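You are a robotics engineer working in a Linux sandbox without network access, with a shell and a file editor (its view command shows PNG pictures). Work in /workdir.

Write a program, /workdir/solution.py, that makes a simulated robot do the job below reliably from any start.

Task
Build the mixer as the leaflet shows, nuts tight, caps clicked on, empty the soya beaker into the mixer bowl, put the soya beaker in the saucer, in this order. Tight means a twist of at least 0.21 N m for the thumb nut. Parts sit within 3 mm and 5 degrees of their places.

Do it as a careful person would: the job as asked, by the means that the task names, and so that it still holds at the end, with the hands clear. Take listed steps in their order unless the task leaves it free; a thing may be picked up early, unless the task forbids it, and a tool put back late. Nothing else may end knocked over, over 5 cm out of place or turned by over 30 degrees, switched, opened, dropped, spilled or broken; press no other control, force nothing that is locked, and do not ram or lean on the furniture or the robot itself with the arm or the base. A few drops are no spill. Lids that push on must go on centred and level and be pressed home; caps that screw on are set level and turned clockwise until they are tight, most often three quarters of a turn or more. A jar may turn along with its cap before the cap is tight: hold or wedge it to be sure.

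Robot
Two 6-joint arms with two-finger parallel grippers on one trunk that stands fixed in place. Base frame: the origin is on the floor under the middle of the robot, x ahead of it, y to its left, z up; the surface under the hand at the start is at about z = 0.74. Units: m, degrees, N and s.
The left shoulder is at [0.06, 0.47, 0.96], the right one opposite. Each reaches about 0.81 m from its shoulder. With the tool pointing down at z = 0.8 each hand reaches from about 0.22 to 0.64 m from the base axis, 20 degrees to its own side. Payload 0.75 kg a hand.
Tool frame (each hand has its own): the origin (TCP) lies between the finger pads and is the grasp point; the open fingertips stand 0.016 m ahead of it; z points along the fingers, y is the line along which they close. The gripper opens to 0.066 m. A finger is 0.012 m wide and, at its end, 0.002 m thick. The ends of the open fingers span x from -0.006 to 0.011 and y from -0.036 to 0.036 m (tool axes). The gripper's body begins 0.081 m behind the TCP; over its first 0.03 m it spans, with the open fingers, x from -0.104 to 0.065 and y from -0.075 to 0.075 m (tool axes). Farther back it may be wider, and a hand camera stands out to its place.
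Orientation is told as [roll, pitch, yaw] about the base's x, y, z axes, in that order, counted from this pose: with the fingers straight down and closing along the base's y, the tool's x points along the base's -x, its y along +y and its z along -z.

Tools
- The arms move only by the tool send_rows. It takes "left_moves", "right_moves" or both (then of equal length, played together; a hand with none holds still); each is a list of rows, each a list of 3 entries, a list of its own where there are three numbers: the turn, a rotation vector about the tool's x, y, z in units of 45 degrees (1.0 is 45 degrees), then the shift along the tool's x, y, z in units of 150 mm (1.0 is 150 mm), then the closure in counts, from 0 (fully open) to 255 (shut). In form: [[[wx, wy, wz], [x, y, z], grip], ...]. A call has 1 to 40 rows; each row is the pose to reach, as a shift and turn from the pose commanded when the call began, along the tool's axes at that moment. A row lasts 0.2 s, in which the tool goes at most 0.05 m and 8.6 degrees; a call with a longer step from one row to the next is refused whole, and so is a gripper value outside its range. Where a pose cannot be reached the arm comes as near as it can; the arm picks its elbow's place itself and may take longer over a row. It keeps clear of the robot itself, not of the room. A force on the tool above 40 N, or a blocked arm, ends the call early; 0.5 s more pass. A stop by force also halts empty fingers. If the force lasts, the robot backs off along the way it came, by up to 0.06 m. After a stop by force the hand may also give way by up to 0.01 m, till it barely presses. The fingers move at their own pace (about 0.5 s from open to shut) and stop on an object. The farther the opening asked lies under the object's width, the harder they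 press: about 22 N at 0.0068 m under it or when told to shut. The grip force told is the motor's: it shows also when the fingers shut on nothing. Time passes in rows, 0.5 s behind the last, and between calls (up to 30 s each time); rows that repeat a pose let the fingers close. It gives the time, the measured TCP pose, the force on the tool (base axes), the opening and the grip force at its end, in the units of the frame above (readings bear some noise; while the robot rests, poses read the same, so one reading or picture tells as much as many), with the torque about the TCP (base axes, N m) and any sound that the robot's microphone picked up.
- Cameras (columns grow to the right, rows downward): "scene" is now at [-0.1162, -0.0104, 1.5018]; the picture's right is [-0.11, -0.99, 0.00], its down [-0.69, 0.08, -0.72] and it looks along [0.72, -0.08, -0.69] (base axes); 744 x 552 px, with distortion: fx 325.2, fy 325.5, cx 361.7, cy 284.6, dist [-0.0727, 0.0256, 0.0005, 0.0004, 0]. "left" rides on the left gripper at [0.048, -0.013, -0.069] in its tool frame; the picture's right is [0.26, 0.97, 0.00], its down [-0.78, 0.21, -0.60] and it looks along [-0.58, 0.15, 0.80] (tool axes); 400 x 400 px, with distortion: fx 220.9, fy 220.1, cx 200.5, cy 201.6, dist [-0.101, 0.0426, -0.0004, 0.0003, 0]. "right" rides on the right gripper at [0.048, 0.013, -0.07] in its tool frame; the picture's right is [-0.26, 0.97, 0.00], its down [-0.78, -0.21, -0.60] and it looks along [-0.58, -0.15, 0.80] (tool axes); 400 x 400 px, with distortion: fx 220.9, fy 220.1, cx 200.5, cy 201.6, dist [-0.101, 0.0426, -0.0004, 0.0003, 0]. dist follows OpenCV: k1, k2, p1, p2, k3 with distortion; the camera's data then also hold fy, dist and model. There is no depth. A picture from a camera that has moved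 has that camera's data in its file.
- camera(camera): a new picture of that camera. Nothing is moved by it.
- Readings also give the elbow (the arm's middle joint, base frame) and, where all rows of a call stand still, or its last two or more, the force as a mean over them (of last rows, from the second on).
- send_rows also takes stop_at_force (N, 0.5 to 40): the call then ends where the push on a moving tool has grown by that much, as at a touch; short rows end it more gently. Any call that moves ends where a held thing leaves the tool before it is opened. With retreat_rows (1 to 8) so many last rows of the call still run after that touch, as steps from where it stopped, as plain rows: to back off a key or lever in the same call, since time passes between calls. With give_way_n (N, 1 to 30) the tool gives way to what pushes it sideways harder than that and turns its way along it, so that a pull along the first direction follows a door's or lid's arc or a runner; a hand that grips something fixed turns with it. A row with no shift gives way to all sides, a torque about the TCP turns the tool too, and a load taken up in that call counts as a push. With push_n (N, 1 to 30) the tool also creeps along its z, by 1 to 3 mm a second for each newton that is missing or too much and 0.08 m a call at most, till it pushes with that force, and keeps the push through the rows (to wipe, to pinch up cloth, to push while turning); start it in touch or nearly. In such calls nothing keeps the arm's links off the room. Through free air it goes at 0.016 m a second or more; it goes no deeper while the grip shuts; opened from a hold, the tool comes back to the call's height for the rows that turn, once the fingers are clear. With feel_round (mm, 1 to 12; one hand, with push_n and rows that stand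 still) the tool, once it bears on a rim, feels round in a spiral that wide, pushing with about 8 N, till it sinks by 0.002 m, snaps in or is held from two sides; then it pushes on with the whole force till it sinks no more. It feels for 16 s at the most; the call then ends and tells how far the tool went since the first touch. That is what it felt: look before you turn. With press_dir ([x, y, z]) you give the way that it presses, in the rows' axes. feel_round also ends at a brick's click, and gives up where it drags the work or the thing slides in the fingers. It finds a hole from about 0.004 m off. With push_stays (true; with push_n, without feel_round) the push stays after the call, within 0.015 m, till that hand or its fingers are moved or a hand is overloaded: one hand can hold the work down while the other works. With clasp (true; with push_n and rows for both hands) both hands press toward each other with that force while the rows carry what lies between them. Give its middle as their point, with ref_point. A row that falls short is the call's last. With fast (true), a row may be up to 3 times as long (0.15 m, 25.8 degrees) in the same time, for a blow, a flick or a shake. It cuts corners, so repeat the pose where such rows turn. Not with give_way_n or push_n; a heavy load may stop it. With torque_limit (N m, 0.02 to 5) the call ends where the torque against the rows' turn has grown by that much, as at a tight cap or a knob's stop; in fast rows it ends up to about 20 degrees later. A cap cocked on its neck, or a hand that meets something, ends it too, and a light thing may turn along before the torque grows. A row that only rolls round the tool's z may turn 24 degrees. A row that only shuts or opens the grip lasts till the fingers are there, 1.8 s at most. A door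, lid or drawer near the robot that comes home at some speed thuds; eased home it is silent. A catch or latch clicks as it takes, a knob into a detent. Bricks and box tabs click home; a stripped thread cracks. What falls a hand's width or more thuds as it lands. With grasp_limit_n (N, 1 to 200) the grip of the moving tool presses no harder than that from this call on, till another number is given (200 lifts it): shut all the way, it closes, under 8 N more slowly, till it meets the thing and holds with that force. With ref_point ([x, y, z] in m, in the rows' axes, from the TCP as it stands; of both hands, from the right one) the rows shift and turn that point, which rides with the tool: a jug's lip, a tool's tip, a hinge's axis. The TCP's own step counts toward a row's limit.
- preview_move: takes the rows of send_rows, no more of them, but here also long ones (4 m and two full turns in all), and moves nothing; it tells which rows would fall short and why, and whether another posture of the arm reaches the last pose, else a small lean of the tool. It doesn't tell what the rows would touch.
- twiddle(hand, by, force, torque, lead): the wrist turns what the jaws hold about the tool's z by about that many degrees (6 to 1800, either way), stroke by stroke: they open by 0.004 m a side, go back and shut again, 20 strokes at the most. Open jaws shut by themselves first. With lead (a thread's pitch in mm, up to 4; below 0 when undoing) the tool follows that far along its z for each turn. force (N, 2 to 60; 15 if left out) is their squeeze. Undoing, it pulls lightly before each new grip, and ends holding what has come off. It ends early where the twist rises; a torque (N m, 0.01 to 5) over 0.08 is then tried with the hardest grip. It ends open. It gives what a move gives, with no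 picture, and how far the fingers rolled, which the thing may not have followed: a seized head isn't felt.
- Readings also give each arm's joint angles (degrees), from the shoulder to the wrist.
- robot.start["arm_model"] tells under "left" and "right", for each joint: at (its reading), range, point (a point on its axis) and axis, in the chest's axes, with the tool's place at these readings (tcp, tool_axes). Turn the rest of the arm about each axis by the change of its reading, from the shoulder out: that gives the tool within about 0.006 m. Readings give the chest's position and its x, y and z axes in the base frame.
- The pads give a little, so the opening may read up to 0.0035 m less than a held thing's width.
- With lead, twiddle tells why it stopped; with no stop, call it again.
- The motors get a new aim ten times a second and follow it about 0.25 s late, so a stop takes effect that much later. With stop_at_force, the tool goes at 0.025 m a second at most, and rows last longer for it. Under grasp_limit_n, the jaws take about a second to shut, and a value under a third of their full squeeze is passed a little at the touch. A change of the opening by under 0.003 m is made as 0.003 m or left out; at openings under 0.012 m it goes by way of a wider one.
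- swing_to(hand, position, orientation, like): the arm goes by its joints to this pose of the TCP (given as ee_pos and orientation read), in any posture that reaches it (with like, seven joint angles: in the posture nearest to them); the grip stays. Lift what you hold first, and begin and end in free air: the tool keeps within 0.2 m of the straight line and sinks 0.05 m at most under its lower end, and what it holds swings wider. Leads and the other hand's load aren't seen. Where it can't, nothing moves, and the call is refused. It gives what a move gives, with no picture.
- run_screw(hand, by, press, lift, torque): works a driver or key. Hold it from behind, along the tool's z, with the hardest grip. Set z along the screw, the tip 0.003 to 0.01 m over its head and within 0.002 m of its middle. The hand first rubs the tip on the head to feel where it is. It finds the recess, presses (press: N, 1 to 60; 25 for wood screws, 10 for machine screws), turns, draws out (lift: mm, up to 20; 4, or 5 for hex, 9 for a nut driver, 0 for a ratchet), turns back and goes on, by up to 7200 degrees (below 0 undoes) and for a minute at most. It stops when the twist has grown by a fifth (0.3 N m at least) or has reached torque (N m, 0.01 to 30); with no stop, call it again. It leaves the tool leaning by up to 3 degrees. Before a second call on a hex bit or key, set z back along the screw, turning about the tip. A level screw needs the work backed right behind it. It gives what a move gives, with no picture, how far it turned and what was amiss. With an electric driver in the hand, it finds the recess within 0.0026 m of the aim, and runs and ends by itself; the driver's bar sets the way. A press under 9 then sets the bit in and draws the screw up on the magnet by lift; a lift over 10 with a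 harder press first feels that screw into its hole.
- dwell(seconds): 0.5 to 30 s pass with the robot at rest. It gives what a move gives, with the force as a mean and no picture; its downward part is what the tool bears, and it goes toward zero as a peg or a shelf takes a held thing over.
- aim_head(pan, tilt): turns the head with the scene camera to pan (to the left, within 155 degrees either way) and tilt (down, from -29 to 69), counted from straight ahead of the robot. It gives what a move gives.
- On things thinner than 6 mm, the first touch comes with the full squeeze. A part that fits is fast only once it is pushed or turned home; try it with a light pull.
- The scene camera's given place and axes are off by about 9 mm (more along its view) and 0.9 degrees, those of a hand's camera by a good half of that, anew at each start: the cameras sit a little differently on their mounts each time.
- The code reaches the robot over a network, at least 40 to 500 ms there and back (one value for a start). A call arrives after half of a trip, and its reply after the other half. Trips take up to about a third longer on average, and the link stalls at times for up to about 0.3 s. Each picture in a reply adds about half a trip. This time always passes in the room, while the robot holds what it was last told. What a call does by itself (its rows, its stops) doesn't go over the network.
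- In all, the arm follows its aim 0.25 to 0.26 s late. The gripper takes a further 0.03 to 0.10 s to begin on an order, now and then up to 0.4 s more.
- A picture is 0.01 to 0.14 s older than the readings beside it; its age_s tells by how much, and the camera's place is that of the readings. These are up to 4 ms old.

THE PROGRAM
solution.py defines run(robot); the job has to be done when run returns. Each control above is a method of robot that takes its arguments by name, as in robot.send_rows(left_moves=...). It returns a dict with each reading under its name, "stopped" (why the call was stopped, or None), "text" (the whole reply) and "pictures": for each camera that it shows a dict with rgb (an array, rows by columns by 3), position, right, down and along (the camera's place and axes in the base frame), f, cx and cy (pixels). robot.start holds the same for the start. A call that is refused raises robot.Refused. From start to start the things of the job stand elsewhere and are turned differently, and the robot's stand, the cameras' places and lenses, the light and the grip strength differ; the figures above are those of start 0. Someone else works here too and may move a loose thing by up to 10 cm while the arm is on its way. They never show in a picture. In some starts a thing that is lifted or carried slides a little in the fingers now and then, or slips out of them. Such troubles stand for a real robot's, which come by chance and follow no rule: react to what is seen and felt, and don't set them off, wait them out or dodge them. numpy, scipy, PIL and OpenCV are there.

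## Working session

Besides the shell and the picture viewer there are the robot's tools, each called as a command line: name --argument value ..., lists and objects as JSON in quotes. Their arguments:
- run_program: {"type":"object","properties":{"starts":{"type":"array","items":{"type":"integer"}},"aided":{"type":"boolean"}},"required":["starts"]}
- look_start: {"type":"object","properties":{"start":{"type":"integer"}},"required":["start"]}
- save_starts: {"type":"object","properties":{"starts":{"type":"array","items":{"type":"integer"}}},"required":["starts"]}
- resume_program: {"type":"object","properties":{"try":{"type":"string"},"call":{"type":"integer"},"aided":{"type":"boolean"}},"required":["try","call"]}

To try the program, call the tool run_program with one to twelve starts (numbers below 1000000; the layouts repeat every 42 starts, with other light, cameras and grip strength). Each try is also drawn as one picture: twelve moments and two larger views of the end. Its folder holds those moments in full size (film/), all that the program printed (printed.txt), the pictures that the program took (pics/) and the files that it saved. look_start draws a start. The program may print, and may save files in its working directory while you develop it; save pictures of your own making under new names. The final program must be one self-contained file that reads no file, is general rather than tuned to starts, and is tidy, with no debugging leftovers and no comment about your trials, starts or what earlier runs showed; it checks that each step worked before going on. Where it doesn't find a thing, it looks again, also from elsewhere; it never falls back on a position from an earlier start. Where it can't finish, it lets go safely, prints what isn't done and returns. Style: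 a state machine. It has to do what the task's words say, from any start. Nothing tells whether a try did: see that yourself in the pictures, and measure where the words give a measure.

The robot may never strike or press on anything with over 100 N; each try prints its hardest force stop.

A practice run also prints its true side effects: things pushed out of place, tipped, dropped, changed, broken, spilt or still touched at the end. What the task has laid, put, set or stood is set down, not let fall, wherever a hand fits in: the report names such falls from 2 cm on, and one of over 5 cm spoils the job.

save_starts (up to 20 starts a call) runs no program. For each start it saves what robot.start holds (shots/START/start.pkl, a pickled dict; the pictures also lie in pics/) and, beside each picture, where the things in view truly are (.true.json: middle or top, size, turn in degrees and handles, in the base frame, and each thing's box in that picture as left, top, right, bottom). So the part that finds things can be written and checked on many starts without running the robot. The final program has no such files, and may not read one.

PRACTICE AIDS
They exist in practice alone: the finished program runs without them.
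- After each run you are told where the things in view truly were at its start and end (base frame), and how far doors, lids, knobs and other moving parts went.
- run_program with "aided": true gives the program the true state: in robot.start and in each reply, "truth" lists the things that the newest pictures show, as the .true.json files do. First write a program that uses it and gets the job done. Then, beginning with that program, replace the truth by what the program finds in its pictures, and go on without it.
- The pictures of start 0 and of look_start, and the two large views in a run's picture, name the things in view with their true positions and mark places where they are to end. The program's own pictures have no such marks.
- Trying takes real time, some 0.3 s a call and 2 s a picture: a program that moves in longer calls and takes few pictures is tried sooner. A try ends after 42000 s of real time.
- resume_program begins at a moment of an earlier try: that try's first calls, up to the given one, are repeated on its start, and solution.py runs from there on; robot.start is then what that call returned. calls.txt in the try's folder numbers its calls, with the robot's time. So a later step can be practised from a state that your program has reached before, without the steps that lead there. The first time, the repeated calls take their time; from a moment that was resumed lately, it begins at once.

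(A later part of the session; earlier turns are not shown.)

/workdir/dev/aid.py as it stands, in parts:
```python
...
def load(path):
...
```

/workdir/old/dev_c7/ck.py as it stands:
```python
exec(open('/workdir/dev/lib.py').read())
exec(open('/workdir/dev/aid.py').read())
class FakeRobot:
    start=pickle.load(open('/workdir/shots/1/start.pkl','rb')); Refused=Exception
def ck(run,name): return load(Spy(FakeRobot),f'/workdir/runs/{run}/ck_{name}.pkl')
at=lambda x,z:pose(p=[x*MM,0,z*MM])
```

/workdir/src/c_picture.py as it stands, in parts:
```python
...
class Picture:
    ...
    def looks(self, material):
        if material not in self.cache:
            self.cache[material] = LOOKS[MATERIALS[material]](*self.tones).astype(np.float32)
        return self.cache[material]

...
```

```bash
cd /workdir && cat src/d_parts.py && cat src/h_x_find.py
```

```text
# ---------------------------------------------------------------------------
# The shapes of the hand and of the things of the job (millimetres)
# ---------------------------------------------------------------------------

POST_X, POST_TOP, PLATE_TOP, CRANK_PIN_X, HUB_WALL = 125, 137, 12, 70, 11.6
QUARTERS = [rot_z(k * np.pi / 2) for k in range(4)]


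def add_fingers(shape, gap_mm):
    """Both fingers in the tool frame; only the edges near the tips are exact."""
    tip = [(9.0, 0, 16), (-0.9, 0, 16), (9.0, 1.7, 16), (-0.9, 1.7, 16)]
    waist = [(16.8, 4.9, -30), (-17.2, 4.5, -30), (18.1, 22.1, -30), (-13, 22.1, -30)]
    knuckle = [(x, y, z) for x, z in ((17.5, -34), (23, -39), (25, -47), (23, -56), (16, -66), (-8, -40))
               for y in (0.1 * (16 - z), 42)]
    root = [(x, y, z) for x, z in ((16, -28), (-16.5, -28), (-28, -56), (-28, -85), (16, -85))
            for y in (0.1 * (16 - z), 21)]
    for side in (1, -1):
        for points, material in ((tip + waist, "black"), (knuckle, None), (root, None)):
            shape.hull([(x, side * (y + gap_mm / 2), z) for x, y, z in points], material)
    return shape


def finger_shape(gap):
    return add_fingers(Shape(0.5), gap / MM).finish()


@functools.cache
def hand_shape(gap_mm):
    """The fingers, and with some margin the camera, the gripper's body and the wrist."""
    shape = add_fingers(Shape(8.0), gap_mm)
    shape.box((30, 72), (-40, 40), (-110, -60), None)
    shape.box((-108, 70), (-80, 80), (-135, -76), None)
    shape.box((-55, 55), (-55, 55), (-240, -130), None)
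    return shape.finish()


def stand_shape():
    shape = Shape(1.5).box((-145, 145), (-75, 75), (2.2, 12.5), "green", bevel=2.0)
    ring = [(62.7, 11.5), (62.7, 17.5), (58, 17.5), (53.5, 12.5), (0, 12.5)]
    shape.turned(ring, "green", creases=(1, 2, 3), solid=False)
    for x in (-POST_X, POST_X):
        shape.disc(3.9, PLATE_TOP, POST_TOP, "steel", chamfer=(1, 2), x=x)
    return shape.finish()


def bowl_shape():
    wall = [(0, 0), (55.5, 0), (69, 18), (77.7, 36), (83.2, 54), (88, 72.5), (0, 72.5)]
    shape = Shape(1.5).turned(wall, "steel", creases=(5,), hollow=True).hole(86.4, 72.5, "steel")
    shape.turned([(66, 16), (58.5, 6), (0, 6)], "steel", creases=(1,), solid=False)
    return shape.turned([(3.6, 6), (3.6, 16), (2.6, 20), (0, 20)], "steel", solid=False).finish()


def paddle_shape():
    shape = Shape(0.8).disc(11, 0, 30.5, "white", chamfer=(1, 1))
    blade = np.array([(x, y, z) for y in (-1.45, 1.45) for x, z in ((5, 1), (49, 1), (57, 23.7), (5, 23.7))])
    for R in QUARTERS:
        shape.hull(blade @ R.T, "white")
    shape.disc(6, 30, 106, "steel", chamfer=(1, 1))
    shape.box((-4.1, 4.1), (-4.1, 4.1), (105.5, 122), "steel", creases=True)
    return shape.disc(3.3, 121.5, 133, "steel", chamfer=(1, 2)).finish()


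def sleeve_shape():
    return Shape(1.0).disc(9.8, 0, 95, "black").hole(4.4, 95, "black").hole(4.4, 0, "black", -1).finish()


def bridge_shape():
    shape = Shape(1.0).box((-POST_X, POST_X), (-14, 14), (0, 10), "green")
    shape.disc(20.9, 0, 10, "green").hole(10.6, 10, "green")
    for x in (-POST_X, POST_X):
        shape.disc(14, 0, 10, "green", x=x).hole(4.5, 10, "green", x=x)
    return shape.finish()


def bush_shape():
    shape = Shape(0.7).disc(9.9, 0, 10.5, "white", bevel=1.0).disc(15, 10, 20, "white", bevel=0.7, creases=(2,))
    return shape.hole(6.4, 20, "white").hole(6.4, 0, "white", -1).finish()


def nut_shape():
    shape = Shape(0.7).disc(13.7, 0, 14, "brass", bevel=1.5)
    return shape.hole(4.1, 14, "brass").hole(4.1, 0, "brass", -1).finish()


def crank_shape():
    shape = Shape(0.8).box((-12, 12), (-12, 12), (0, 12), "steel", creases=True, bevel=0.3)
    shape.box((11, 79), (-7.8, 7.8), (0, 11.7), "steel", creases=True, bevel=1.0)
    shape.disc(3.7, 11.5, 34, "steel", chamfer=(1, 2.5), x=CRANK_PIN_X)
    return shape.square_hole(4.5, 12, "steel").finish()


def cap_shape(radius, height, material):
    return Shape(0.6).disc(radius, 0, height, material, chamfer=(2, 2)).hole(3.4, 0, material, -1).finish()


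def beaker_shape():
    return Shape(1.0).turned([(0, 0), (23.7, 0), (27.9, 85), (0, 85)], "orange", creases=(2,), hollow=True).finish()


def saucer_shape():
    a = np.linspace(0, np.pi / 2, 5)
    corner = np.vstack([np.column_stack([23.4 + r * np.cos(a), 23.4 + r * np.sin(a), z + 0 * a])
                        for r, z in ((21.3, 0), (24, 11.5))])
    return Shape(1.0).hull(np.vstack([corner @ R.T for R in QUARTERS]), "blue").finish()


def board_shape():
    return Shape(1.5).box((-105, 105), (-55, 55), (0.5, 8), "wood").finish()


def leaflet_shape():
    wedge = [(x, y, z) for x, z in ((-90, 0), (100, 0), (45, 266)) for y in (-200, 200)]
    return Shape(3.0).hull(wedge, "white").finish()


# ---------------------------------------------------------------------------
# What is known of each kind of thing
# ---------------------------------------------------------------------------

# A place to pinch: the point and the closing line on the thing, the width there, how far ahead of the
# TCP the point is to lie, the leans of the tool about the closing line, and whether it will do only for
# shifting the thing about the table.
Pinch = namedtuple("Pinch", "point closing width depth leans rough", defaults=[False])
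ALL_ROUND = range(0, 360, 15)
ANY_LEAN = (0, -15, 15, -30, 30, -38, 38, -45, 45, -53, 53)
ACROSS = (90, 270)


def pinches(point, width, depth, headings=ALL_ROUND, leans=ANY_LEAN, rough=False):
    return [Pinch(np.array(point) * MM, rot_z(h * DEG)[:, 0], width * MM, depth * MM, leans, rough) for h in headings]


def low_pinches(x, width, headings=ALL_ROUND):
    """For a flat thing: a leaning tool takes it higher up, to keep the fingertips off the table."""
    return pinches((x, 0, 7), width, 12, headings, ANY_LEAN[:3]) + pinches((x, 0, 9), width, 12, headings, ANY_LEAN[3:])


def end_pinches(length, depth):
    """By the two ends, for a short thing that lies on its side."""
    return [Pinch(UP * length / 2 * MM, UP * side, length * MM, depth * MM, ANY_LEAN, True) for side in (1, -1)]


def rim_pinches():
    """One finger inside the bowl's slanting wall and one outside."""
    return [Pinch(R @ [83 * MM, 0, 57 * MM], R @ unit([18.5, 0, -5]) * side, 2 * MM, 6 * MM, (0, -20, 20, -35, 35))
            for R in (rot_z(h * DEG) for h in ALL_ROUND) for side in (1, -1)]


class Kind:
    """period: the turn about its z after which it looks the same (0 if it is round)."""

    def __init__(self, shape, material, period, pinches=(), topples=False, vessel=False):
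        self.shape, self.material, self.period = shape, material, period * DEG
        self.pinches, self.topples, self.vessel = pinches, topples, vessel

    def alike(self, T):
        """The poses in which it looks the same as at T."""
        return [T @ pose(rot_z(a)) for a in np.arange(0, 2 * np.pi - 0.01, self.period or 15 * DEG)]


KINDS = {
    "stand": Kind(stand_shape(), "green", 180),
    "board": Kind(board_shape(), "wood", 180),
    "saucer": Kind(saucer_shape(), "blue", 90),
    "beaker": Kind(beaker_shape(), "orange", 0, pinches((0, 0, 70), 54.5, 4, leans=ANY_LEAN + (-61, 61, -68, 68)), vessel=True),
    "bridge": Kind(bridge_shape(), "green", 180,
                   pinches((0, 0, 5), 42, 13, ACROSS + (75, 105, 255, 285, 62, 118, 242, 298), (0, -12, 12, -24, 24)) +
                   [pinch for y in (-15, 15) for pinch in pinches((0, y, 5), HUB_WALL, 13, ACROSS, ANY_LEAN[:5], True)]),
    "leaflet": Kind(leaflet_shape(), "white", 360),
    "bowl": Kind(bowl_shape(), "steel", 0, rim_pinches(), vessel=True),
    "sleeve": Kind(sleeve_shape(), "black", 0, pinches((0, 0, 78), 19.6, 2) + pinches((0, 0, 62), 19.6, 2) +
                   pinches((0, 0, 62), 19.6, 11, ACROSS), True),
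    "nut": Kind(nut_shape(), "brass", 0, low_pinches(0, 27.5) + end_pinches(14, 10), True),
    "crank cap": Kind(cap_shape(10.6, 38, "red"), "red", 0, pinches((0, 0, 24), 21.2, 10) + end_pinches(38, 11), True),
    "shaft cap": Kind(cap_shape(9, 16, "black"), "black", 0, pinches((0, 0, 9), 18, 11) + end_pinches(16, 11), True),
    "paddle": Kind(paddle_shape(), "white", 90, pinches((0, 0, 96), 12, 2)),
    "crank": Kind(crank_shape(), "steel", 360,
                  low_pinches(0, 24, ACROSS) + low_pinches(24, 15.6, ACROSS) +
                  pinches((CRANK_PIN_X, 0, 23), 7.4, 9, rough=True)),
    "bush": Kind(bush_shape(), "white", 0, pinches((0, 0, 15.5), 30, 12) + end_pinches(20, 10), True),
}
FOREARM = Shape(8.0).box((-38, 38), (-45, 45), (-300, 30), "black").finish()
PEG = Shape().disc(4.5, 0, 20, "wood").finish()
BARE_POST = Shape().disc(4, 0, POST_TOP, "steel").finish()
MIXER = (Shape().box((-145, 145), (-75, 75), (0, 13), "green").disc(88, 13, 87, "steel")
         .box((-139, 139), (-15, 15), (13, 137), "green").box((-82, 82), (-15, 15), (137, 180), "steel").finish())
# ---------------------------------------------------------------------------
# Finding things in a set of views
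# ---------------------------------------------------------------------------

PALE = ("white", "steel")
ON_ITS_SIDE, UPSIDE_DOWN = rot_y(np.pi / 2), rot_y(np.pi)


def mosaic(views, height, measure):
    """The mean over the views, on a level plane, of an image that measure makes with a mask of its valid pixels."""
    points = np.dstack([CELLS, np.full(CELLS.shape[:2], height)])
    total, count = 0.0, 0.3
    for view in views:
        pixels, shown = view.pixels_of(points)
        image, valid = (sample(x.astype(np.float32), pixels) for x in measure(view))
        total, count = total + shown * valid * image, count + shown * valid
    return total / count


def explained(view, world, material):
    """The pixels that known things account for. Other materials may still show on the flat supports."""
    mask, back = np.zeros((view.height, view.width), bool), inv(view.pose)
    for thing in world.things:
        if thing.known:
            T = back @ thing.pose
            drawn, inside = view.silhouettes.get(thing, (None, None))
            if drawn is None or np.abs(drawn - T).max() > 0.003:
                inside = view.silhouette(thing.shape, T, 2.5 * MM)
                view.silhouettes[thing] = T, inside
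            if thing.name in world.SUPPORTS and material != thing.kind.material:
                inside = inside & ~cv2.erode(inside.astype(np.uint8), np.ones((9, 9))).astype(bool)
            mask |= inside
    return mask


def measure_table(world, views):
    """Finds the table's front and right edges as long straight lines with a plain surface beside them."""
    lines = mosaic(views, TABLE_Z, lambda view: (view.busy, ~explained(view, world, "white")))
    for axis, places, along in ((0, np.arange(0.15, 0.35, 0.002), np.arange(-0.55, 0.4, 0.01)),
                                (1, np.arange(-0.76, -0.54, 0.002), np.arange(0.32, 0.7, 0.005))):
        best = 0.0
        for slant in np.arange(-3, 3.1, 0.5) * DEG:
            across = places[:, None] + (along - along.mean()) * slant
            points = np.dstack(np.broadcast_arrays(across, along)[::1 - 2 * axis])
            strength = read_map(lines, points).mean(1)
            drop = strength[:-10] / (np.convolve(strength, np.ones(7) / 7, "valid")[4:] + 0.1)
            if drop.max() > best:
                best, world.table[0, axis] = drop.max(), across[drop.argmax()].max()
    world.wall = world.table[0, 1] - 0.033


def hints(thing, views, most):
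    """Places where the views show the thing's colour, or for a pale thing any edges, that nothing accounts for."""
    kind, world = thing.kind, thing.world

    def measure(view):
        image = view.busy if kind.material in PALE else view.looks(MATERIALS.index(kind.material))
        valid = ~explained(view, world, kind.material)
        return image * valid, 0.3 + 0.7 * valid

    size = np.hypot(*np.ptp(kind.shape.corners, axis=0)[:2]) / 2
    height = np.median(kind.shape.cloud[:, 2]) + TABLE_Z
    evidence = mosaic(views, height, measure) * world.on_table(CELLS, 4 * MM)
    evidence = blur(evidence.astype(np.float32), 0.45 * size / CELL)
    for _ in range(most):
        peak = np.unravel_index(evidence.argmax(), evidence.shape)
        if evidence[peak] < 0.025:
            return
        yield CELLS[peak]
        evidence[np.linalg.norm(CELLS - CELLS[peak], axis=2) < max(0.9 * size, 0.018)] = 0


def best_views(thing, views):
    """The views that show the thing, those that show it largest and most complete first."""
    points = apply(thing.pose, thing.shape.cloud[::5])
    sizes = []
    for view in views:
        shown, back = view.pixels_of(points)[1], inv(view.pose)
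        for shape, T, _ in blockers_for(thing, view.pose):
            shown[shown] = ~shape.hides(inv(T)[:3, 3], apply(inv(T) @ back, points[shown]), -2 * MM)
        sizes.append(shown.mean() ** 2 * (shown.mean() > 0.1) / norm(apply(back, thing.middle)))
    return [views[k] for k in np.argsort(sizes)[::-1] if sizes[k] > 0]


def trial_fit(view, thing, T, covariance):
    """Fits the thing near T without telling the filter. Returns the fit, and the pose on its support."""
    thing.reset(thing.estimator, T, covariance)
    seen_at, A = relative(thing, view)
    spread = thing.estimator.spread(A)
    fit = Fit(view, thing.shape, seen_at, spread, blockers_for(thing, view.pose))
    share = covariance @ A[:, thing.index].T @ np.linalg.inv(spread)
    return fit, nudged(T, share @ pose_gap(fit.pose, seen_at))


def merit(fit, kind):
    """How well a fit bears the thing out: by its edges, and by its colour unless it is pale."""
    return fit.support * (1 if kind.material in PALE else 0.5 + 0.5 * soft(fit.likeness, 0.1, 0.6))


def borne_out(thing, T, views):
    """The mean merit of a pose in the views, where a single view counts for less, and the pose made better."""
    total, weight, reach = 0.0, 2.0, 3 + 0.02 * thing.shape.radius / MM
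    for view in views:
        fit, fitted = trial_fit(view, thing, T, variances([reach, reach, 0.2], [0.05, 0.05, 4]))
        total, weight = total + merit(fit, thing.kind) * np.sqrt(fit.length), weight + np.sqrt(fit.length)
        T = fitted if fit.support > 0.6 else T
    return total / weight, T


def turns_to_try(thing):
    """The ways it may rest, each with the doubt in its heading."""
    kind = thing.kind
    headings = (-15, 0, 15) if thing.name == "leaflet" else range(0, round(kind.period / DEG) or 1, 30)
    turns = [(rot_z(yaw * DEG), 14 if kind.period else 0.05) for yaw in headings]
    return turns + [(rot_z(yaw * DEG) @ ON_ITS_SIDE, 14) for yaw in range(0, 180, 30) if kind.topples]


def at_rest(thing, R, xy):
    return resting_pose(thing.shape, R, xy, thing.world.floor_at(xy))


def find(thing, views, enough=0.55):
    """Looks for a thing all over the views, and tells the filter where it is. True if it is found."""
    kind, shape, estimator = thing.kind, thing.shape, thing.estimator
    last, reach = thing.pose, 3 + 0.2 * shape.radius / MM
    thing.known, best = False, (0.0, None)
    for xy in hints(thing, views, 6):
        thing.reset(estimator, at_rest(thing, np.eye(3), xy), np.zeros((6, 6)))
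        showing, tried = best_views(thing, views)[:4], []
        for view, (R, yaw) in itertools.product(showing[:2], turns_to_try(thing)):
            fit, T = trial_fit(view, thing, at_rest(thing, R, xy), variances([reach, reach, 0.2], [0.05, 0.05, yaw]))
            tried.append((merit(fit, kind), at_rest(thing, T[:3, :3], apply(T, shape.centre)[:2])))
        for _, T in sorted(tried, key=first, reverse=True)[:3]:
            best = max(best, borne_out(thing, T, showing), key=first)
        if best[0] > (0.62 if shape.radius > 0.1 else 0.72):
            break
    thing.merit, thing.examined = best[0], False
    thing.reset(estimator, best[1] if best[0] > enough else last, variances([reach / 2, reach / 2, 0.2], [0.05, 0.05, 5]))
    if best[0] > enough:
        thing.known = thing.name == "leaflet" or any([observe(view, thing) for view in best_views(thing, views)])
    return thing.known


def hole_evidence(view, thing, T):
    """Above zero if the end of a cap that faces the camera is dark or plain in the middle as it should be at T."""
    ring = np.array([rot_z(a * DEG)[:, 0] for a in range(0, 360, 30)])
    toward = unit(apply(inv(T), [0, 0, 0]) - thing.shape.centre)[2]
    end = UP * thing.shape.corners[:, 2].max() * (toward > 0)
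    pixels = view.project(apply(T, np.array([end + ring * 1.2 * MM, end + ring * 5.8 * MM])))
    inner, outer = np.median(sample(view.level, pixels).sum(2), axis=1)
    dark = 2 * soft(inner / outer, 0.9, 0.65) - 1
    return soft(abs(toward), 0.25, 0.45) * view.shows(pixels).all() * dark * -np.sign(toward)


def make_out(thing, views):
    """Decides from close views which way up a thing is and whether it leans. False if it isn't there."""
    kind, shape, start, middle = thing.kind, thing.shape, thing.pose, thing.middle
    leans = [np.eye(3)] + [rot_exp(rot_z(a * DEG)[:, 0] * 25 * DEG) for a in range(0, 360, 60)]
    tried = []
    for lean, flip in itertools.product(leans, (np.eye(3), UPSIDE_DOWN)):
        R, score = lean @ start[:3, :3] @ flip, 0.0
        T = pose(R, middle - R @ shape.centre)
        for view, doubt in zip(views * 2, (12, 6, 3, 3)):
            fit, T = trial_fit(view, thing, T, variances([doubt / 4, doubt / 4, 1.5], doubt))
            if doubt == 3:
                score += (merit(fit, kind) + 0.3 * ("cap" in thing.name) * hole_evidence(view, thing, fit.pose)) / 2
        tried.append((score - 0.04 * soft(leaning(T), 5 * DEG, 12 * DEG), T))
    score, T = max(tried, key=first)
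    if thing.name in ("nut", "sleeve") and T[2, 2] < 0:
        T = T @ pose(UPSIDE_DOWN, 2 * shape.centre)
    doubt = variances([2, 2, 1.5], 3)
    if leaning(T) < 7 * DEG:
        level = T[:3, 2] * ([0, 0, 1] if abs(T[2, 2]) > 0.5 else [1, 1, 0])
        T = at_rest(thing, rot_between(T[:3, 2], level) @ T[:3, :3], apply(T, shape.centre)[:2])
        doubt = variances([2, 2, 0.2], [0.05, 0.05, 4])
    thing.reset(thing.estimator, T, doubt)
    thing.merit = score
    thing.known = thing.examined = score > 0.55 and any([observe(view, thing) for view in views])
    return thing.known


def leaning(T):
    """How far a round thing is from standing on an end or lying on its side."""
    return abs(wrap(angle_between(T[:3, 2], UP), np.pi / 2))
```

```bash
cd /workdir && cat lg.py && grep -v "look \|peck\|bear\|stroke" runs/051_start71/dev.log | cut -c1-170 | head -230
```

```text
"""lg.py run [from [to]] : compact log"""
import sys,re
L=open(f'runs/{sys.argv[1]}/dev.log').read().splitlines(); a=int(sys.argv[2]) if len(sys.argv)>2 else 0; b=int(sys.argv[3]) if len(sys.argv)>3 else 1e9
full=len(sys.argv)>4; out=[]; run=[]
def flush():
    global run
    if run:
        k=run[0][1]
        if k=='stroke': out.append(f'{run[0][0]}  strokes '+' '.join('/'.join(x[2].split()[2:5:2]) for x in run))
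        elif k=='peck': out.append(f'{run[0][0]}  {len(run)} pecks, last '+run[-1][2].split('peck')[1])
        else: out.append(f'{run[0][0]}  {len(run)} {k}, last '+run[-1][2].split(k)[1])
    run=[]
for l in L:
    m=re.match(r'\s*(\d+)\s+(\S+)',l)
    if not m: out.append(l); continue
    n,k=int(m[1]),m[2]
    if not a<=n<=b or "{'stops so far'" in l and l.count(':')==1: continue
    l=re.sub(r'\s+',' ',l).strip().replace('[ ','[').replace(' ]',']')
    if k in('stroke','peck','bear','rattle') and not full:
        if run and run[0][1]!=k: flush()
        run.append((n,k,l)); continue
    flush(); out.append(l[:150])
flush(); print('\n'.join(out))
    0 == wake (fit the bowl) t 0
   18 == survey (fit the bowl) t 15
   39   find leaflet True 0.65 [759.4 -43.7 873. ]
   39   find bush False 0.44 [ 0.  0. 10.]
   39 == seek (fit the bowl) t 65
   39 == survey (fit the bowl) t 65
   60   find bush False 0.53 [ 0.  0. 10.]
   60 == seek (fit the bowl) t 137
   60 == survey (fit the bowl) t 137
   81   find bush True 0.86 [ 324.7 -501.   750.1]
   81 == gather (fit the bowl) t 191
   81   drag bridge left [227.6 -18.9 739.6] -> [277.1  30.6 739.6]
   92 == seek (fit the bowl) t 223
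   99   find bridge True 0.92 [276.4  29.5 744.9]
   99 == gather (fit the bowl) t 243
   99 == walk_stand (fit the bowl) t 243 [480.1 -23.6  19.1]
   99   pick bridge right cost 1.0 lean 0 w 42 [276.4  29.5 744.9] -> [ 560. -360.  740.]
  110    gap 41.3 in hand [-0.1 -0.1 -0.5] turn [ 0.7 -0.3 -0.2]
  118 == walk_stand (fit the bowl) t 294 [480.1 -23.7  19.1]
  118   pick paddle right cost 0.4 lean 0 w 12 [ 488.2 -260.7  806.6] -> [ 416. -564.  740.]
  127    gap 11.1 in hand [ 0.5 -0.3 -0.9] turn [ 0.1  0.1 -0.1]
  136 == walk_stand (fit the bowl) t 334 [480.1 -23.6  19.1]
  152   pull left -1.0 -17 creep [480.1 -23.6  19.1] want [447.8   7.9   2.1] guess [453.2  10.1   1.5]
  156 == walk_stand (fit the bowl) t 376 [452.9  11.1   1.9]
  170   pull left -1.0 11  [452.9  11.1   1.9] want [456.  -12.7  12.9] guess [460.  -12.8  13. ]
  174 == walk_stand (fit the bowl) t 414 [452.7 -14.9  12.7]
  195   pull right 1.0 -32  [452.7 -14.9  12.7] want [448.7 -83.7 -19.3] guess [441.2 -86.4 -20.7]
  199 == walk_stand (fit the bowl) t 464 [439.8 -90.8 -18.8]
  216   pull right 1.0 -24  [439.8 -90.8 -18.8] want [ 413.2 -135.5  -42.8] guess [ 409.1 -136.6  -44. ]
  220 == walk_stand (fit the bowl) t 498 [ 402.  -136.   -42.7]
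  220 == gather (fit the bowl) t 498
  220 == make_room (fit the bowl) t 498
  224   make_out crank cap True 1.14 axis [-4.6  8.9  0. ]
  224   pick crank cap right cost 2.5 lean 0 w 21 [ 344.  -216.3  750.6] -> [ 572.  -571.   750.6]
  235    !! row 5 (right hand): the force on the tool passed its limit at 40 N (the reading
  235 SETBACK the right arm was stopped: stopped in row 5 (right hand): the force on the tool passed its limit at 40 N (the readings are from after the stop); the command
  235 == recover (fit the bowl) t 531
  238 == make_room (fit the bowl) t 535
  238   pick crank cap right cost 2.6 lean 0 w 21 [ 343.6 -216.   750.4] -> [ 572.  -571.   750.6]
  248    !! row 4 (right hand): the force on the tool passed its limit at 42 N (the reading
  248 SETBACK the right arm was stopped: stopped in row 4 (right hand): the force on the tool passed its limit at 42 N (the readings are from after the stop); the command
  248 == recover (fit the bowl) t 551
  251 == make_room (fit the bowl) t 555
  256   make_out shaft cap True 1.30 axis [-0.  0. 10.]
  256 == fetch (fit the bowl) t 567
  256   pick bowl left cost 0.2 lean 0 w 2 [542.2 263.  775.7] -> [ 401.8 -135.4  754.3]
  267    gap 2.5 in hand [-4.8 -3.2  3.5] turn [ 1.5 -1.7  1.3]
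  267 == fit (fit the bowl) t 591
  281    let go at [-2.1  3.4 -2.5] seen True [-1.1  0.3 -1.4]
  281 == check_seat (fit the bowl) t 616
  285 == fetch (fit the paddle) t 630
  285   pick paddle right cost 0.0 lean 0 w 12 [ 417.6 -563.3  806.5] -> [ 400.6 -134.2  754.6]
  295 SETBACK the paddle slipped out of the fingers fetch/pick_up/check
  295 == recover (fit the paddle) t 649
  298 == seek (fit the paddle) t 654
  305   find paddle True 0.82 [ 418.1 -563.6  806.5]
  305 == fetch (fit the paddle) t 668
  305   pick paddle right cost 0.0 lean 0 w 12 [ 418.1 -563.6  806.5] -> [ 400.6 -134.2  754.7]
  315    gap 11.1 in hand [ 0.1 -1.  -1.1] turn [ 0.7 -0.   0.2]
  315 == fit (fit the paddle) t 687
  331    let go at [1.5 0.2 1.8] seen True [0.7 1.  2.4]
  331 == check_seat (fit the paddle) t 717
  335 == fetch (fit the sleeve) t 723
  335   pick sleeve right cost 0.0 lean 0 w 20 [ 350.  -374.3  795.3] -> [ 493.6 -219.9  754.5]
  347    gap 19.0 in hand [-1.5 -1.3 -0.1] turn [ 1.  -0.7  0. ]
  347 == fit (fit the sleeve) t 742
  363    rattle 65.9 [-0.8 -0.4 55.5]
  371    let go at [-1.5 -0.6 -0.8] seen True [-0.4  0.  -0.7]
  371 == check_seat (fit the sleeve) t 790
  375 == fetch (fit the sleeve) t 795
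  375   pick sleeve right cost 0.0 lean 0 w 20 [ 348.  -314.1  795.5] -> [311.1 -49.8 754.4]
  386    gap 17.7 in hand [-1.  -0.2  0.5] turn [0.1 0.1 0. ]
  386 == fit (fit the sleeve) t 814
  408    let go at [-0.8 -1.1 -0.1] seen True [-0.2 -0.5 -0.5]
  408 == check_seat (fit the sleeve) t 854
  412 == fetch (fit the bridge) t 861
  412   pick bridge right cost 0.3 lean 0 w 42 [ 560.9 -359.8  744.8] -> [ 401.8 -134.8  849.2]
  424    gap 41.4 in hand [1.  0.1 0.7] turn [-0.1 -0.2  0.2]
  424 == fit (fit the bridge) t 883
  444    rattle 10.3 [ 3.6  2.2 10.3]
  449    rattle 9.0 [3.4 3.  8.7]
  454    rattle 7.5 [ 0.1 -0.3  3.4]
  459    let go at [-0.4 -1.  -3.2] seen True [ 0.4 -0.6  0. ]
  459 == check_seat (fit the bridge) t 958
  463 == fetch (fit the bush) t 965
  467   make_out bush True 0.99 axis [-0.  0. 10.]
  467   pick bush right cost 0.3 lean 15 w 30 [ 324.8 -495.   757.9] -> [ 401.2 -135.8  849.5]
  480    gap 28.8 in hand [ 0.8  0.  -0.3] turn [0.1 0.2 0. ]
  480 == fit (fit the bush) t 998
  496    rattle 8.9 [-0.1  0.1  2. ]
  501    let go at [0.3 0.5 0.5] seen True [-0.2  0.8  0.5]
  501 == check_seat (fit the bush) t 1042
  505 == fetch (fit the nut) t 1047
  509   make_out nut True 0.96 axis [-0. -0. 10.]
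  509   pick nut right cost 0.3 lean 15 w 28 [ 288.6 -406.3  755. ] -> [ 493.8 -219.8  859.3]
  521    gap 25.1 in hand [-0.5  0.1  1. ] turn [-0.8 -3.1 -0.2]
  521 == fit (fit the nut) t 1078
  532    let go at [-0.5 -0.5  5.1] seen True [ 0.  -0.1  5. ]
  532 == check_seat (fit the nut) t 1099
  536 == tighten_nut (fit the nut) t 1106
  619     final twist -0.37
  623 == fetch (fit the nut) t 1295
  628   make_out nut True 0.87 axis [-0.  0. 10.]
  628   pick nut right cost 0.3 lean 0 w 28 [ 498.2 -536.6  747.1] -> [310.6 -50.1 859.6]
  640    gap 26.9 in hand [-1.3 -0.7  2.8] turn [ 2.2 -3.6  0.1]
  640 == fit (fit the nut) t 1326
  673    let go at [-0.9  0.3  5.9] seen True [-0.   0.4  6.6]
  673 == check_seat (fit the nut) t 1386
  677 == tighten_nut (fit the nut) t 1392
  764     final twist -0.36
  768 == fetch (fit the crank) t 1592
  768   pick crank right cost 0.3 lean 0 w 16 [ 547.5 -451.   756.3] -> [ 403.  -134.9  869.4]
  778    gap 15.0 in hand [-0.5 -0.3 -0. ] turn [ 0.6  0.1 -0.2]
  778 == fit (fit the crank) t 1610
  793    let go at [-0.7  0.4 -0.2] seen True [-0.3  0.8  0.4]
  793 == check_seat (fit the crank) t 1635
  797 == fetch (fit the crank cap) t 1642
  797   pick shaft cap right cost 0.5 lean 0 w 18 [ 281.5 -214.9  747.9] -> [ 476. -468.  740.]
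  810    gap 16.5 in hand [-0.6 -0.2  1.5] turn [ 0.7  1.2 -0. ]
  819 == fetch (fit the crank cap) t 1684
  819 SETBACK the crank cap can't be taken fetch/clear_round
  819 == recover (fit the crank cap) t 1684
  822 == fetch (fit the crank cap) t 1690
  822 SETBACK the crank cap can't be taken fetch/clear_round
  822 == recover (fit the crank cap) t 1690
  825 == fetch (fit the crank cap) t 1695
  825 SETBACK the crank cap can't be taken fetch/clear_round
  825 == recover (fit the crank cap) t 1695
  828 == fetch (fit the crank cap) t 1700
  828 SETBACK the crank cap can't be taken fetch/clear_round
  828 == recover (fit the crank cap) t 1700
  831 == fetch (fit the crank cap) t 1705
  831 SETBACK the crank cap can't be taken fetch/clear_round
  831 == recover (fit the crank cap) t 1705
  834 == fetch (fit the crank cap) t 1710
  834 SETBACK the crank cap can't be taken fetch/clear_round
  834 == give_up (fit the crank cap) t 1710
  835 stand [ 403.1 -134.8  -42.3] t 1716 setbacks 9
```

```bash
cd /workdir && grep "pull\|walk_stand\|pick\|SETB\|!!" runs/051_start76/dev.log | cut -c1-150 | head -60
```

```text
   68 == walk_stand (fit the bowl) t 153 [577.9 -29.2  30. ]
   68   pick bridge right cost 0.8 lean 0 w 42 [349.1  21.5 744.7] -> [ 476. -552.  740.]
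   91 == walk_stand (fit the bowl) t 211 [577.9 -29.1  30. ]
  107   pull right -1.0 32 creep [577.9 -29.1  30. ] want [ 593.6 -112.1   62. ] guess [576.9 -71.3  44.9]
  111 == walk_stand (fit the bowl) t 258 [565.2 -69.1  43.2]
  124   pull right -1.0 6  [565.2 -69.1  43.2] want [574.7 -78.2  49.2] guess [572.2 -80.9  49.2]
  128 == walk_stand (fit the bowl) t 302 [572.9 -79.5  48.9]
  146   pull right -1.0 -32 creep [572.9 -79.5  48.9] want [494.5 -48.2  16.9] guess [510.9 -66.1  26.4]
  150 == walk_stand (fit the bowl) t 356 [508.1 -77.   27.3]
  164   pull right 1.0 -6  [508.1 -77.   27.3] want [513.4 -88.9  21.3] guess [511.2 -88.5  22. ]
  168 == walk_stand (fit the bowl) t 398 [509.8 -89.9  22.3]
  184   pull right -1.0 -17  [509.8 -89.9  22.3] want [500.9 -54.    5.3] guess [500.1 -54.    4.8]
  188 == walk_stand (fit the bowl) t 446 [499.7 -51.8   5.6]
  206   pull right 1.0 -24  [499.7 -51.8   5.6] want [ 493.9 -103.4  -18.4] guess [ 490.4 -105.3  -19.3]
  210 == walk_stand (fit the bowl) t 493 [ 490.5 -108.   -17.8]
  226   pull right 1.0 -11  [ 490.5 -108.   -17.8] want [ 481.  -130.   -28.8] guess [ 473.5 -124.8  -27.9]
  230 == walk_stand (fit the bowl) t 536 [ 479.7 -127.   -27. ]
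  245   pull right 1.0 6  [ 479.7 -127.   -27. ] want [ 485.1 -115.1  -21. ] guess [ 489.6 -118.9  -21.5]
  249 == walk_stand (fit the bowl) t 580 [ 485.7 -116.9  -21.5]
  265   pull right -1.0 -17  [ 485.7 -116.9  -21.5] want [504.2 -84.9 -38.5] guess [499.8 -82.6 -38.5]
  269 == walk_stand (fit the bowl) t 623 [495.5 -78.5 -37.6]
  283   pull right -1.0 11  [495.5 -78.5 -37.6] want [482.7 -98.8 -26.6] guess [477.9 -95.5 -26.6]
  287 == walk_stand (fit the bowl) t 664 [477.8 -96.  -27.2]
  291   pick bush right cost 0.5 lean 0 w 30 [ 329.  -174.9  749.9] -> [ 584. -480.  740.]
  310 == walk_stand (fit the bowl) t 719 [471.7 -97.8 -28.2]
  324   pull right 1.0 11  [471.7 -97.8 -28.2] want [480.9 -75.7 -17.2] guess [489.6 -74.7 -16.3]
  328 == walk_stand (fit the bowl) t 762 [483.9 -72.9 -16.9]
  342   pull right 1.0 6  [483.9 -72.9 -16.9] want [487.1 -60.2 -10.9] guess [494.7 -63.  -11.4]
  346 == walk_stand (fit the bowl) t 803 [487.6 -61.9 -11.8]
  358    !! row 3 (right hand): the held thing left the tool; the commanded pose is now the
  361   pull right 1.0 -32  [487.6 -61.9 -11.8] want [ 455.5 -122.9  -43.8] guess [484.1 -99.3 -28.3]
  365 == walk_stand (fit the bowl) t 846 [484.7 -76.6 -17.8]
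  380   pull right 1.0 6  [484.7 -76.6 -17.8] want [488.  -63.9 -11.8] guess [494.2 -66.7 -12.4]
  384 == walk_stand (fit the bowl) t 894 [489.4 -65.3 -12.7]
  401   pull right 1.0 -24  [489.4 -65.3 -12.7] want [ 467.6 -112.5  -36.7] guess [ 460.2 -111.2  -37.6]
  405 == walk_stand (fit the bowl) t 939 [ 458.2 -112.9  -36.3]
  420   pull right -1.0 -11  [ 458.2 -112.9  -36.3] want [474.1 -95.1 -47.3] guess [470.  -92.4 -47.1]
  424 == walk_stand (fit the bowl) t 984 [474.6 -96.2 -46.4]
  437   pull right 1.0 -6  [474.6 -96.2 -46.4] want [ 464.7 -104.7  -52.4] guess [ 467.9 -107.7  -52.3]
  441 == walk_stand (fit the bowl) t 1024 [ 465.8 -104.9  -52.1]
  455   pull right -1.0 6  [ 465.8 -104.9  -52.1] want [ 455.9 -113.5  -46.1] guess [ 456.3 -111.7  -46.8]
  459 == walk_stand (fit the bowl) t 1066 [ 456.8 -113.   -47.1]
  459   pick bowl left cost 0.4 lean 0 w 2 [631.4 315.  775.4] -> [ 456.8 -113.   754.2]
  494   pick paddle right cost 0.5 lean 30 w 12 [ 683.6 -299.2  806.6] -> [ 455.  -112.8  755.6]
  522   pick sleeve right cost 0.1 lean 15 w 20 [ 441.1 -345.7  795.4] -> [ 542.1 -204.5  754.4]
  577   pick sleeve right cost 0.1 lean 0 w 20 [ 440.8 -287.9  795.5] -> [371.5 -22.  754. ]
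  618   pick bridge right cost 0.3 lean 0 w 42 [ 478.6 -552.6  745. ] -> [ 457.7 -110.9  849.1]
  677   pick bush right cost 0.2 lean 0 w 30 [ 585.  -480.1  750.1] -> [ 457.1 -112.6  848.4]
  711   pick nut right cost 0.4 lean 15 w 28 [ 335.  -466.9  747. ] -> [ 540.9 -205.3  859.5]
  917 SETBACK the fingers did not close on the nut tighten_nut/tighten
  959   pick nut right cost 0.3 lean 0 w 28 [ 619.2 -409.2  747. ] -> [372.9 -21.2 859.8]
 1125   pick crank right cost 0.2 lean 0 w 16 [ 522.  -384.4  756.9] -> [ 455.  -113.5  868.4]
 1165   pick crank cap right cost 3.0 lean 38 w 38 [ 725.5 -424.7  750.6] -> [ 476.  -571.   750.6]
 1196   pick crank cap right cost 1.9 lean 38 w 21 [ 476.2 -551.3  750.5] -> [ 505.7 -165.2  873.3]
 1279   pick shaft cap right cost 0.3 lean 0 w 18 [ 518.1 -476.9  747.9] -> [ 458.3 -116.3  881. ]
 1326   pick beaker left cost 5.4 lean 61 w 54 [446.1 194.1 782.8] -> [518.6 -55.9 841.1]
```

```bash
cd /workdir && cat dev/replay.py dev/ck.py; cat src/g_sight.py; ls runs/051_start71 runs/051_start71/pics | head -30
```

```text
NAMES={'mixer stand':'stand','mixer bowl':'bowl','mixer paddle':'paddle','mixer bridge':'bridge','long sleeve':'sleeve','shaft bush':'bush','mixer crank':'crank','thumb nut':'nut','shaft cap':'shaft cap','crank cap':'crank cap','soya beaker':'beaker','saucer':'saucer','peg board':'board'}
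from lay import layout
def replay(run,most=99):
    start,log=pickle.load(open(f'/workdir/runs/{run}/log.pkl','rb'))
    class Rb:
        def camera(s,camera): return s.cur
    rb=Rb(); rb.start=start; W=World(); H={s:Hand(rb,W,s) for s in('left','right')}; n={s:0 for s in H}; views=[]
    for name,k,r in log:
        if name!='camera':
            for s,h in H.items():
                if s+'_moves' in k or k.get('hand')==s or name=='dwell' and n[s]==0: h.read(r)
            continue
        s=k['camera']; h=H[s]; rb.cur=r; n[s]+=1
        if n[s]==1: h.camera=Camera(h)
        elif n[s]<5: h.camera.calibrate()
        else: views.append(h.camera.shoot())
        if len(views)>=most: break
    return W,H,views
exec(open('/workdir/dev/lib.py').read())
def loadck(run,n):
    sh={**{n:k.shape for n,k in KINDS.items()},'PEG':PEG,'MIXER':MIXER}
    class U(pickle.Unpickler):
        def persistent_load(s,i): return None if i in('robot','pic') else sh[i[2:]] if i[0]=='s' else globals()[i[2:]]
    return U(open(f'/workdir/runs/{run}/ck/{n:04d}.pkl' if run else f'/tmp/dry/{n}.pkl','rb')).load()[1]
# ---------------------------------------------------------------------------
# Cameras, and what their pictures tell the filter
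# ---------------------------------------------------------------------------

def in_work_area(points):
    x, y = points[..., 0], points[..., 1]
    return (x > 0.2) & (x < 0.86) & (y > -0.74) & (y < 0.5)


class View(Picture):
    """A picture from a hand's camera, with the arm's readings at that moment."""

    def __init__(self, camera, data):
        super().__init__(data)
        self.camera = camera
        camera.parent.note(self.given_pose @ inv(camera.given_mount))
        self.q, self.gap = camera.parent.q, camera.parent.gap
        self.grid = np.mgrid[0:self.height:2, 0:self.width:2][::-1].reshape(2, -1).T
        self.far = self.rays(self.grid + 0.5) * 2
        self.silhouettes = {}
        self.cover_fingers()

    @property
    def pose(self):
        return self.camera.parent.tool_at(self.q) @ self.camera.local

    def locate(self):
        arm = self.camera.parent
        now, arm.q = arm.q, self.q
        located = self.camera.locate()
        arm.q = now
        return located

    def on_plane(self, pixels, height):
        """Where the pixels' rays meet a level plane; far outside the room if they don't."""
        T = self.pose
        rays = self.rays(pixels) @ T[:3, :3].T
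        return T[:3, 3] + rays * ((height - T[2, 3]) / np.minimum(rays[:, 2:], -1e-6))

    def pixels_of(self, points):
        """Where points of the base frame fall in the picture, and which of them do."""
        points = apply(inv(self.pose), points)
        pixels = self.project(points)
        return pixels, (points[..., 2] > 0.03) & self.shows(pixels)

    def silhouette(self, shape, T, margin=0.0):
        """The pixels that a shape at T, in the camera's frame, covers."""
        back = inv(T)
        mask = shape.hides(back[:3, 3], apply(back, self.far), margin).reshape(self.height // 2, -1)
        return mask.repeat(2, 0).repeat(2, 1)

    def cover_fingers(self):
        mask = self.silhouette(finger_shape(self.gap), inv(self.camera.local)).astype(np.uint8)
        self.covered, self.cache = cv2.dilate(mask, cv2.getStructuringElement(cv2.MORPH_ELLIPSE, (7, 7))), {}


class Camera(Frame):
    def __init__(self, arm):
        self.given_mount = inv(arm.read_pose) @ Picture(self.fetch(arm)).given_pose
        axes = np.kron(np.eye(2), self.given_mount[:3, :3])
        super().__init__(arm.estimator, arm, self.given_mount, axes @ variances([3.5, 3.5, 7.0], 0.4) @ axes.T)
        self.table_colours = []

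    @staticmethod
    def fetch(arm):
        return arm.robot.camera(camera=arm.side)["pictures"][arm.side]

    def shoot(self):
        view = View(self, self.fetch(self.parent))
        view.balance(self.table_colour(view))
        return view

    def table_colour(self, view):
        """The commonest colour in the work area, checked against earlier pictures."""
        pixels = view.grid[::3]
        pixels = pixels[in_work_area(view.on_plane(pixels, TABLE_Z)) & view.shows(pixels)]
        logs = np.log(view.rgb[pixels[:, 1], pixels[:, 0]] + 2)
        logs = logs[logs.mean(1) > np.log(35)]
        guess = np.median(self.table_colours or logs, axis=0)
        for _ in range(3):
            alike = logs[(np.abs(np.diff(logs - guess, axis=1)).max(1) < 0.09)]
            if len(alike) < 300:
                break
            guess = np.median(alike, axis=0)
        else:
            self.table_colours.append(guess)
        return np.exp((guess + np.median(self.table_colours or [guess], axis=0)) / 2)

    def calibrate(self):
        """Fixes the camera's mount by where the fingers show."""
        view = self.shoot()
        view.covered[:] = 0
        T, A = relative(self.parent, self)
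        fit = Fit(view, finger_shape(view.gap), T, self.estimator.spread(A) + variances(0.3, 0.05))
        if fit.support > 0.7:
            self.estimator.correct(A, fit.information, fit.pull + fit.information @ pose_gap(fit.pose, T))
        return fit.support > 0.7


class Thing(Frame):
    """A thing of the job. It lies about (its parent is the base), is held, or sits in the mixer."""

    def __init__(self, world, name):
        super().__init__(world.estimator, world.estimator, np.eye(4), np.zeros((6, 6)))
        self.world, self.name = world, name
        self.known, self.examined, self.missed, self.stuck = False, False, 0, 0

    @property
    def kind(self):
        return KINDS[self.name]

    @property
    def shape(self):
        return self.kind.shape

    @property
    def loose(self):
        return self.parent is self.estimator

    @property
    def held(self):
        return isinstance(self.parent, Arm)

    @property
    def middle(self):
        return apply(self.pose, self.shape.centre)

    def slack(self):
        """How it may have shifted unnoticed, in its parent's axes."""
        if self.loose:
            return variances([1.5, 1.5, 0.1], [0.05, 0.05, 1.0])
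        if not self.held:
            return variances([0.5, 0.5, 1.0], [0.3, 0.3, 1.0])
        A = np.eye(6)
        A[:3, 3:] = skew([0, 0, 8 * MM] - self.local[:3, 3])
        slide = np.r_[self.parent.pose[2, :3] * [1, 0, 1], 0, 0, 0] * 1.5 * MM
        return A @ variances([0.5, 0.2, 0.5], [0.6, 1.3, 0.6]) @ A.T + np.outer(slide, slide)


def blockers_for(thing, viewpoint):
    """The other things that may stand in the way of seeing thing, in the camera's frame."""
    back = inv(viewpoint)
    target = apply(back, thing.middle)
    blockers = []
    for other in thing.world.things:
        if other is not thing and other.known:
            T = back @ other.pose
            centre = apply(T, other.shape.centre)
            along = np.clip(centre @ target / (target @ target), 0, 1)
            if norm(centre - along * target) < other.shape.radius + thing.shape.radius:
                blockers.append((other.shape, T, 0.8 * MM))
    return blockers


def observe(picture, thing, wanted=True):
    """Fits a thing in a picture and tells the filter. Returns True, False, or None if it is out of view."""
    estimator = thing.estimator
    T, A = relative(thing, picture)
    slack = A[:, thing.index] @ thing.slack() @ A[:, thing.index].T
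    blockers = blockers_for(thing, picture.pose)
    fit = Fit(picture, thing.shape, T, estimator.spread(A) + slack, blockers)
    if fit.length < 25:
        return None
    for seed in range(1, 5):
        if wanted and fit.support < 0.7:
            wide = Fit(picture, thing.shape, T, estimator.spread(A) + 4 * seed * slack, blockers, seed)
            fit = wide if wide.support > fit.support + 0.08 and wide.length > 0.7 * fit.length else fit
    if fit.support < 0.45 or fit.surprise > 5 + 8 * soft(fit.support, 0.7, 0.9):
        thing.missed += wanted
        return False
    H = fit.information
    pull = fit.pull + H @ pose_gap(fit.pose, T)
    for share in (0.3 if thing.held else 0.002, 1, 4, 12, 40):
        thing.loosen(thing.slack() * share)
        if pull @ np.linalg.pinv(H + H @ estimator.spread(A) @ H, rcond=1e-10) @ pull < 25:
            break
    estimator.correct(A, H, pull)
    while isinstance(thing, Thing):
        thing.missed, thing = 0, thing.parent
    return True
runs/051_start71:
calls.txt
ck
dev.log
film
film.png
look
looks.pkl
pics
printed.txt
solution.py

runs/051_start71/pics:
000_left.json
000_left.png
000_right.json
000_right.png
000_scene.json
000_scene.png
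003_left.json
003_left.png
005_left.json
005_left.png
008_left.json
008_left.png
010_left.json
010_left.png
013_right.json
013_right.png
016_right.json
```

```bash
cd /workdir && ls runs/051_start71/pics | grep png | head -24 | tr '\n' ' '; cat runs/051_start71/pics/020_*.json | head -50; python - <<'E'
import pickle
L=pickle.load(open('runs/051_start71/looks.pkl','rb'))
print([(l['n'],l['side']) for l in L[:12]])
for l in L[:10]:
    for t in l['truth'] or []:
        if 'bush' in t['name'] or 'peg' in t['name']: print(l['n'],t)
E
```

```text
000_left.png 000_right.png 000_scene.png 003_left.png 005_left.png 008_left.png 010_left.png 013_right.png 016_right.png 018_right.png 020_right.png 023_left.png 025_left.png 028_left.png 030_left.png 034_right.png 037_right.png 040_right.png 043_right.png 045_right.png 048_right.png 051_right.png 054_right.png 056_right.png {"position": [0.2866, -0.4055, 1.1432], "right": [0.2565, 0.9664, -0.0131], "down": [0.7893, -0.2016, 0.58], "along": [0.5579, -0.1591, -0.8144], "f": 220.9, "cx": 200.5, "cy": 201.6, "fy": 220.1, "dist": [-0.101, 0.0426, -0.0004, 0.0003, 0], "model": "radial", "age_s": 0.081}[(20, 'left'), (22, 'left'), (24, 'left'), (26, 'left'), (29, 'right'), (31, 'right'), (33, 'right'), (35, 'right'), (37, 'right'), (39, 'right'), (41, 'right'), (43, 'right')]
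20 {'name': 'shaft bush', 'centre': [0.324, -0.489, 0.758], 'size': [0.03, 0.03, 0.02], 'yaw': -84.0, 'tilt': 0, 'foot_top_z': [0.748, 0.768]}
20 {'name': 'peg board', 'centre': [0.321, -0.385, 0.753], 'size': [0.21, 0.11, 0.026], 'yaw': -88.0, 'tilt': 0, 'foot_top_z': [0.74, 0.766]}
22 {'name': 'shaft bush', 'centre': [0.324, -0.489, 0.758], 'size': [0.03, 0.03, 0.02], 'yaw': -84.0, 'tilt': 0, 'foot_top_z': [0.748, 0.768]}
22 {'name': 'peg board', 'centre': [0.321, -0.385, 0.753], 'size': [0.21, 0.11, 0.026], 'yaw': -88.0, 'tilt': 0, 'foot_top_z': [0.74, 0.766]}
24 {'name': 'shaft bush', 'centre': [0.324, -0.489, 0.758], 'size': [0.03, 0.03, 0.02], 'yaw': -84.0, 'tilt': 0, 'foot_top_z': [0.748, 0.768]}
24 {'name': 'peg board', 'centre': [0.321, -0.385, 0.753], 'size': [0.21, 0.11, 0.026], 'yaw': -88.0, 'tilt': 0, 'foot_top_z': [0.74, 0.766]}
26 {'name': 'shaft bush', 'centre': [0.324, -0.489, 0.758], 'size': [0.03, 0.03, 0.02], 'yaw': -84.0, 'tilt': 0, 'foot_top_z': [0.748, 0.768]}
26 {'name': 'peg board', 'centre': [0.321, -0.385, 0.753], 'size': [0.21, 0.11, 0.026], 'yaw': -88.0, 'tilt': 0, 'foot_top_z': [0.74, 0.766]}
29 {'name': 'shaft bush', 'centre': [0.324, -0.489, 0.758], 'size': [0.03, 0.03, 0.02], 'yaw': -84.0, 'tilt': 0, 'foot_top_z': [0.748, 0.768]}
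29 {'name': 'peg board', 'centre': [0.321, -0.385, 0.753], 'size': [0.21, 0.11, 0.026], 'yaw': -88.0, 'tilt': 0, 'foot_top_z': [0.74, 0.766]}
31 {'name': 'shaft bush', 'centre': [0.324, -0.489, 0.758], 'size': [0.03, 0.03, 0.02], 'yaw': -84.0, 'tilt': 0, 'foot_top_z': [0.748, 0.768]}
31 {'name': 'peg board', 'centre': [0.321, -0.385, 0.753], 'size': [0.21, 0.11, 0.026], 'yaw': -88.0, 'tilt': 0, 'foot_top_z': [0.74, 0.766]}
33 {'name': 'shaft bush', 'centre': [0.324, -0.489, 0.758], 'size': [0.03, 0.03, 0.02], 'yaw': -84.0, 'tilt': 0, 'foot_top_z': [0.748, 0.768]}
33 {'name': 'peg board', 'centre': [0.321, -0.385, 0.753], 'size': [0.21, 0.11, 0.026], 'yaw': -88.0, 'tilt': 0, 'foot_top_z': [0.74, 0.766]}
35 {'name': 'shaft bush', 'centre': [0.324, -0.489, 0.758], 'size': [0.03, 0.03, 0.02], 'yaw': -84.0, 'tilt': 0, 'foot_top_z': [0.748, 0.768]}
37 {'name': 'shaft bush', 'centre': [0.324, -0.489, 0.758], 'size': [0.03, 0.03, 0.02], 'yaw': -84.0, 'tilt': 0, 'foot_top_z': [0.748, 0.768]}
39 {'name': 'shaft bush', 'centre': [0.324, -0.489, 0.758], 'size': [0.03, 0.03, 0.02], 'yaw': -84.0, 'tilt': 0, 'foot_top_z': [0.748, 0.768]}
39 {'name': 'peg board', 'centre': [0.321, -0.385, 0.753], 'size': [0.21, 0.11, 0.026], 'yaw': -88.0, 'tilt': 0, 'foot_top_z': [0.74, 0.766]}
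```

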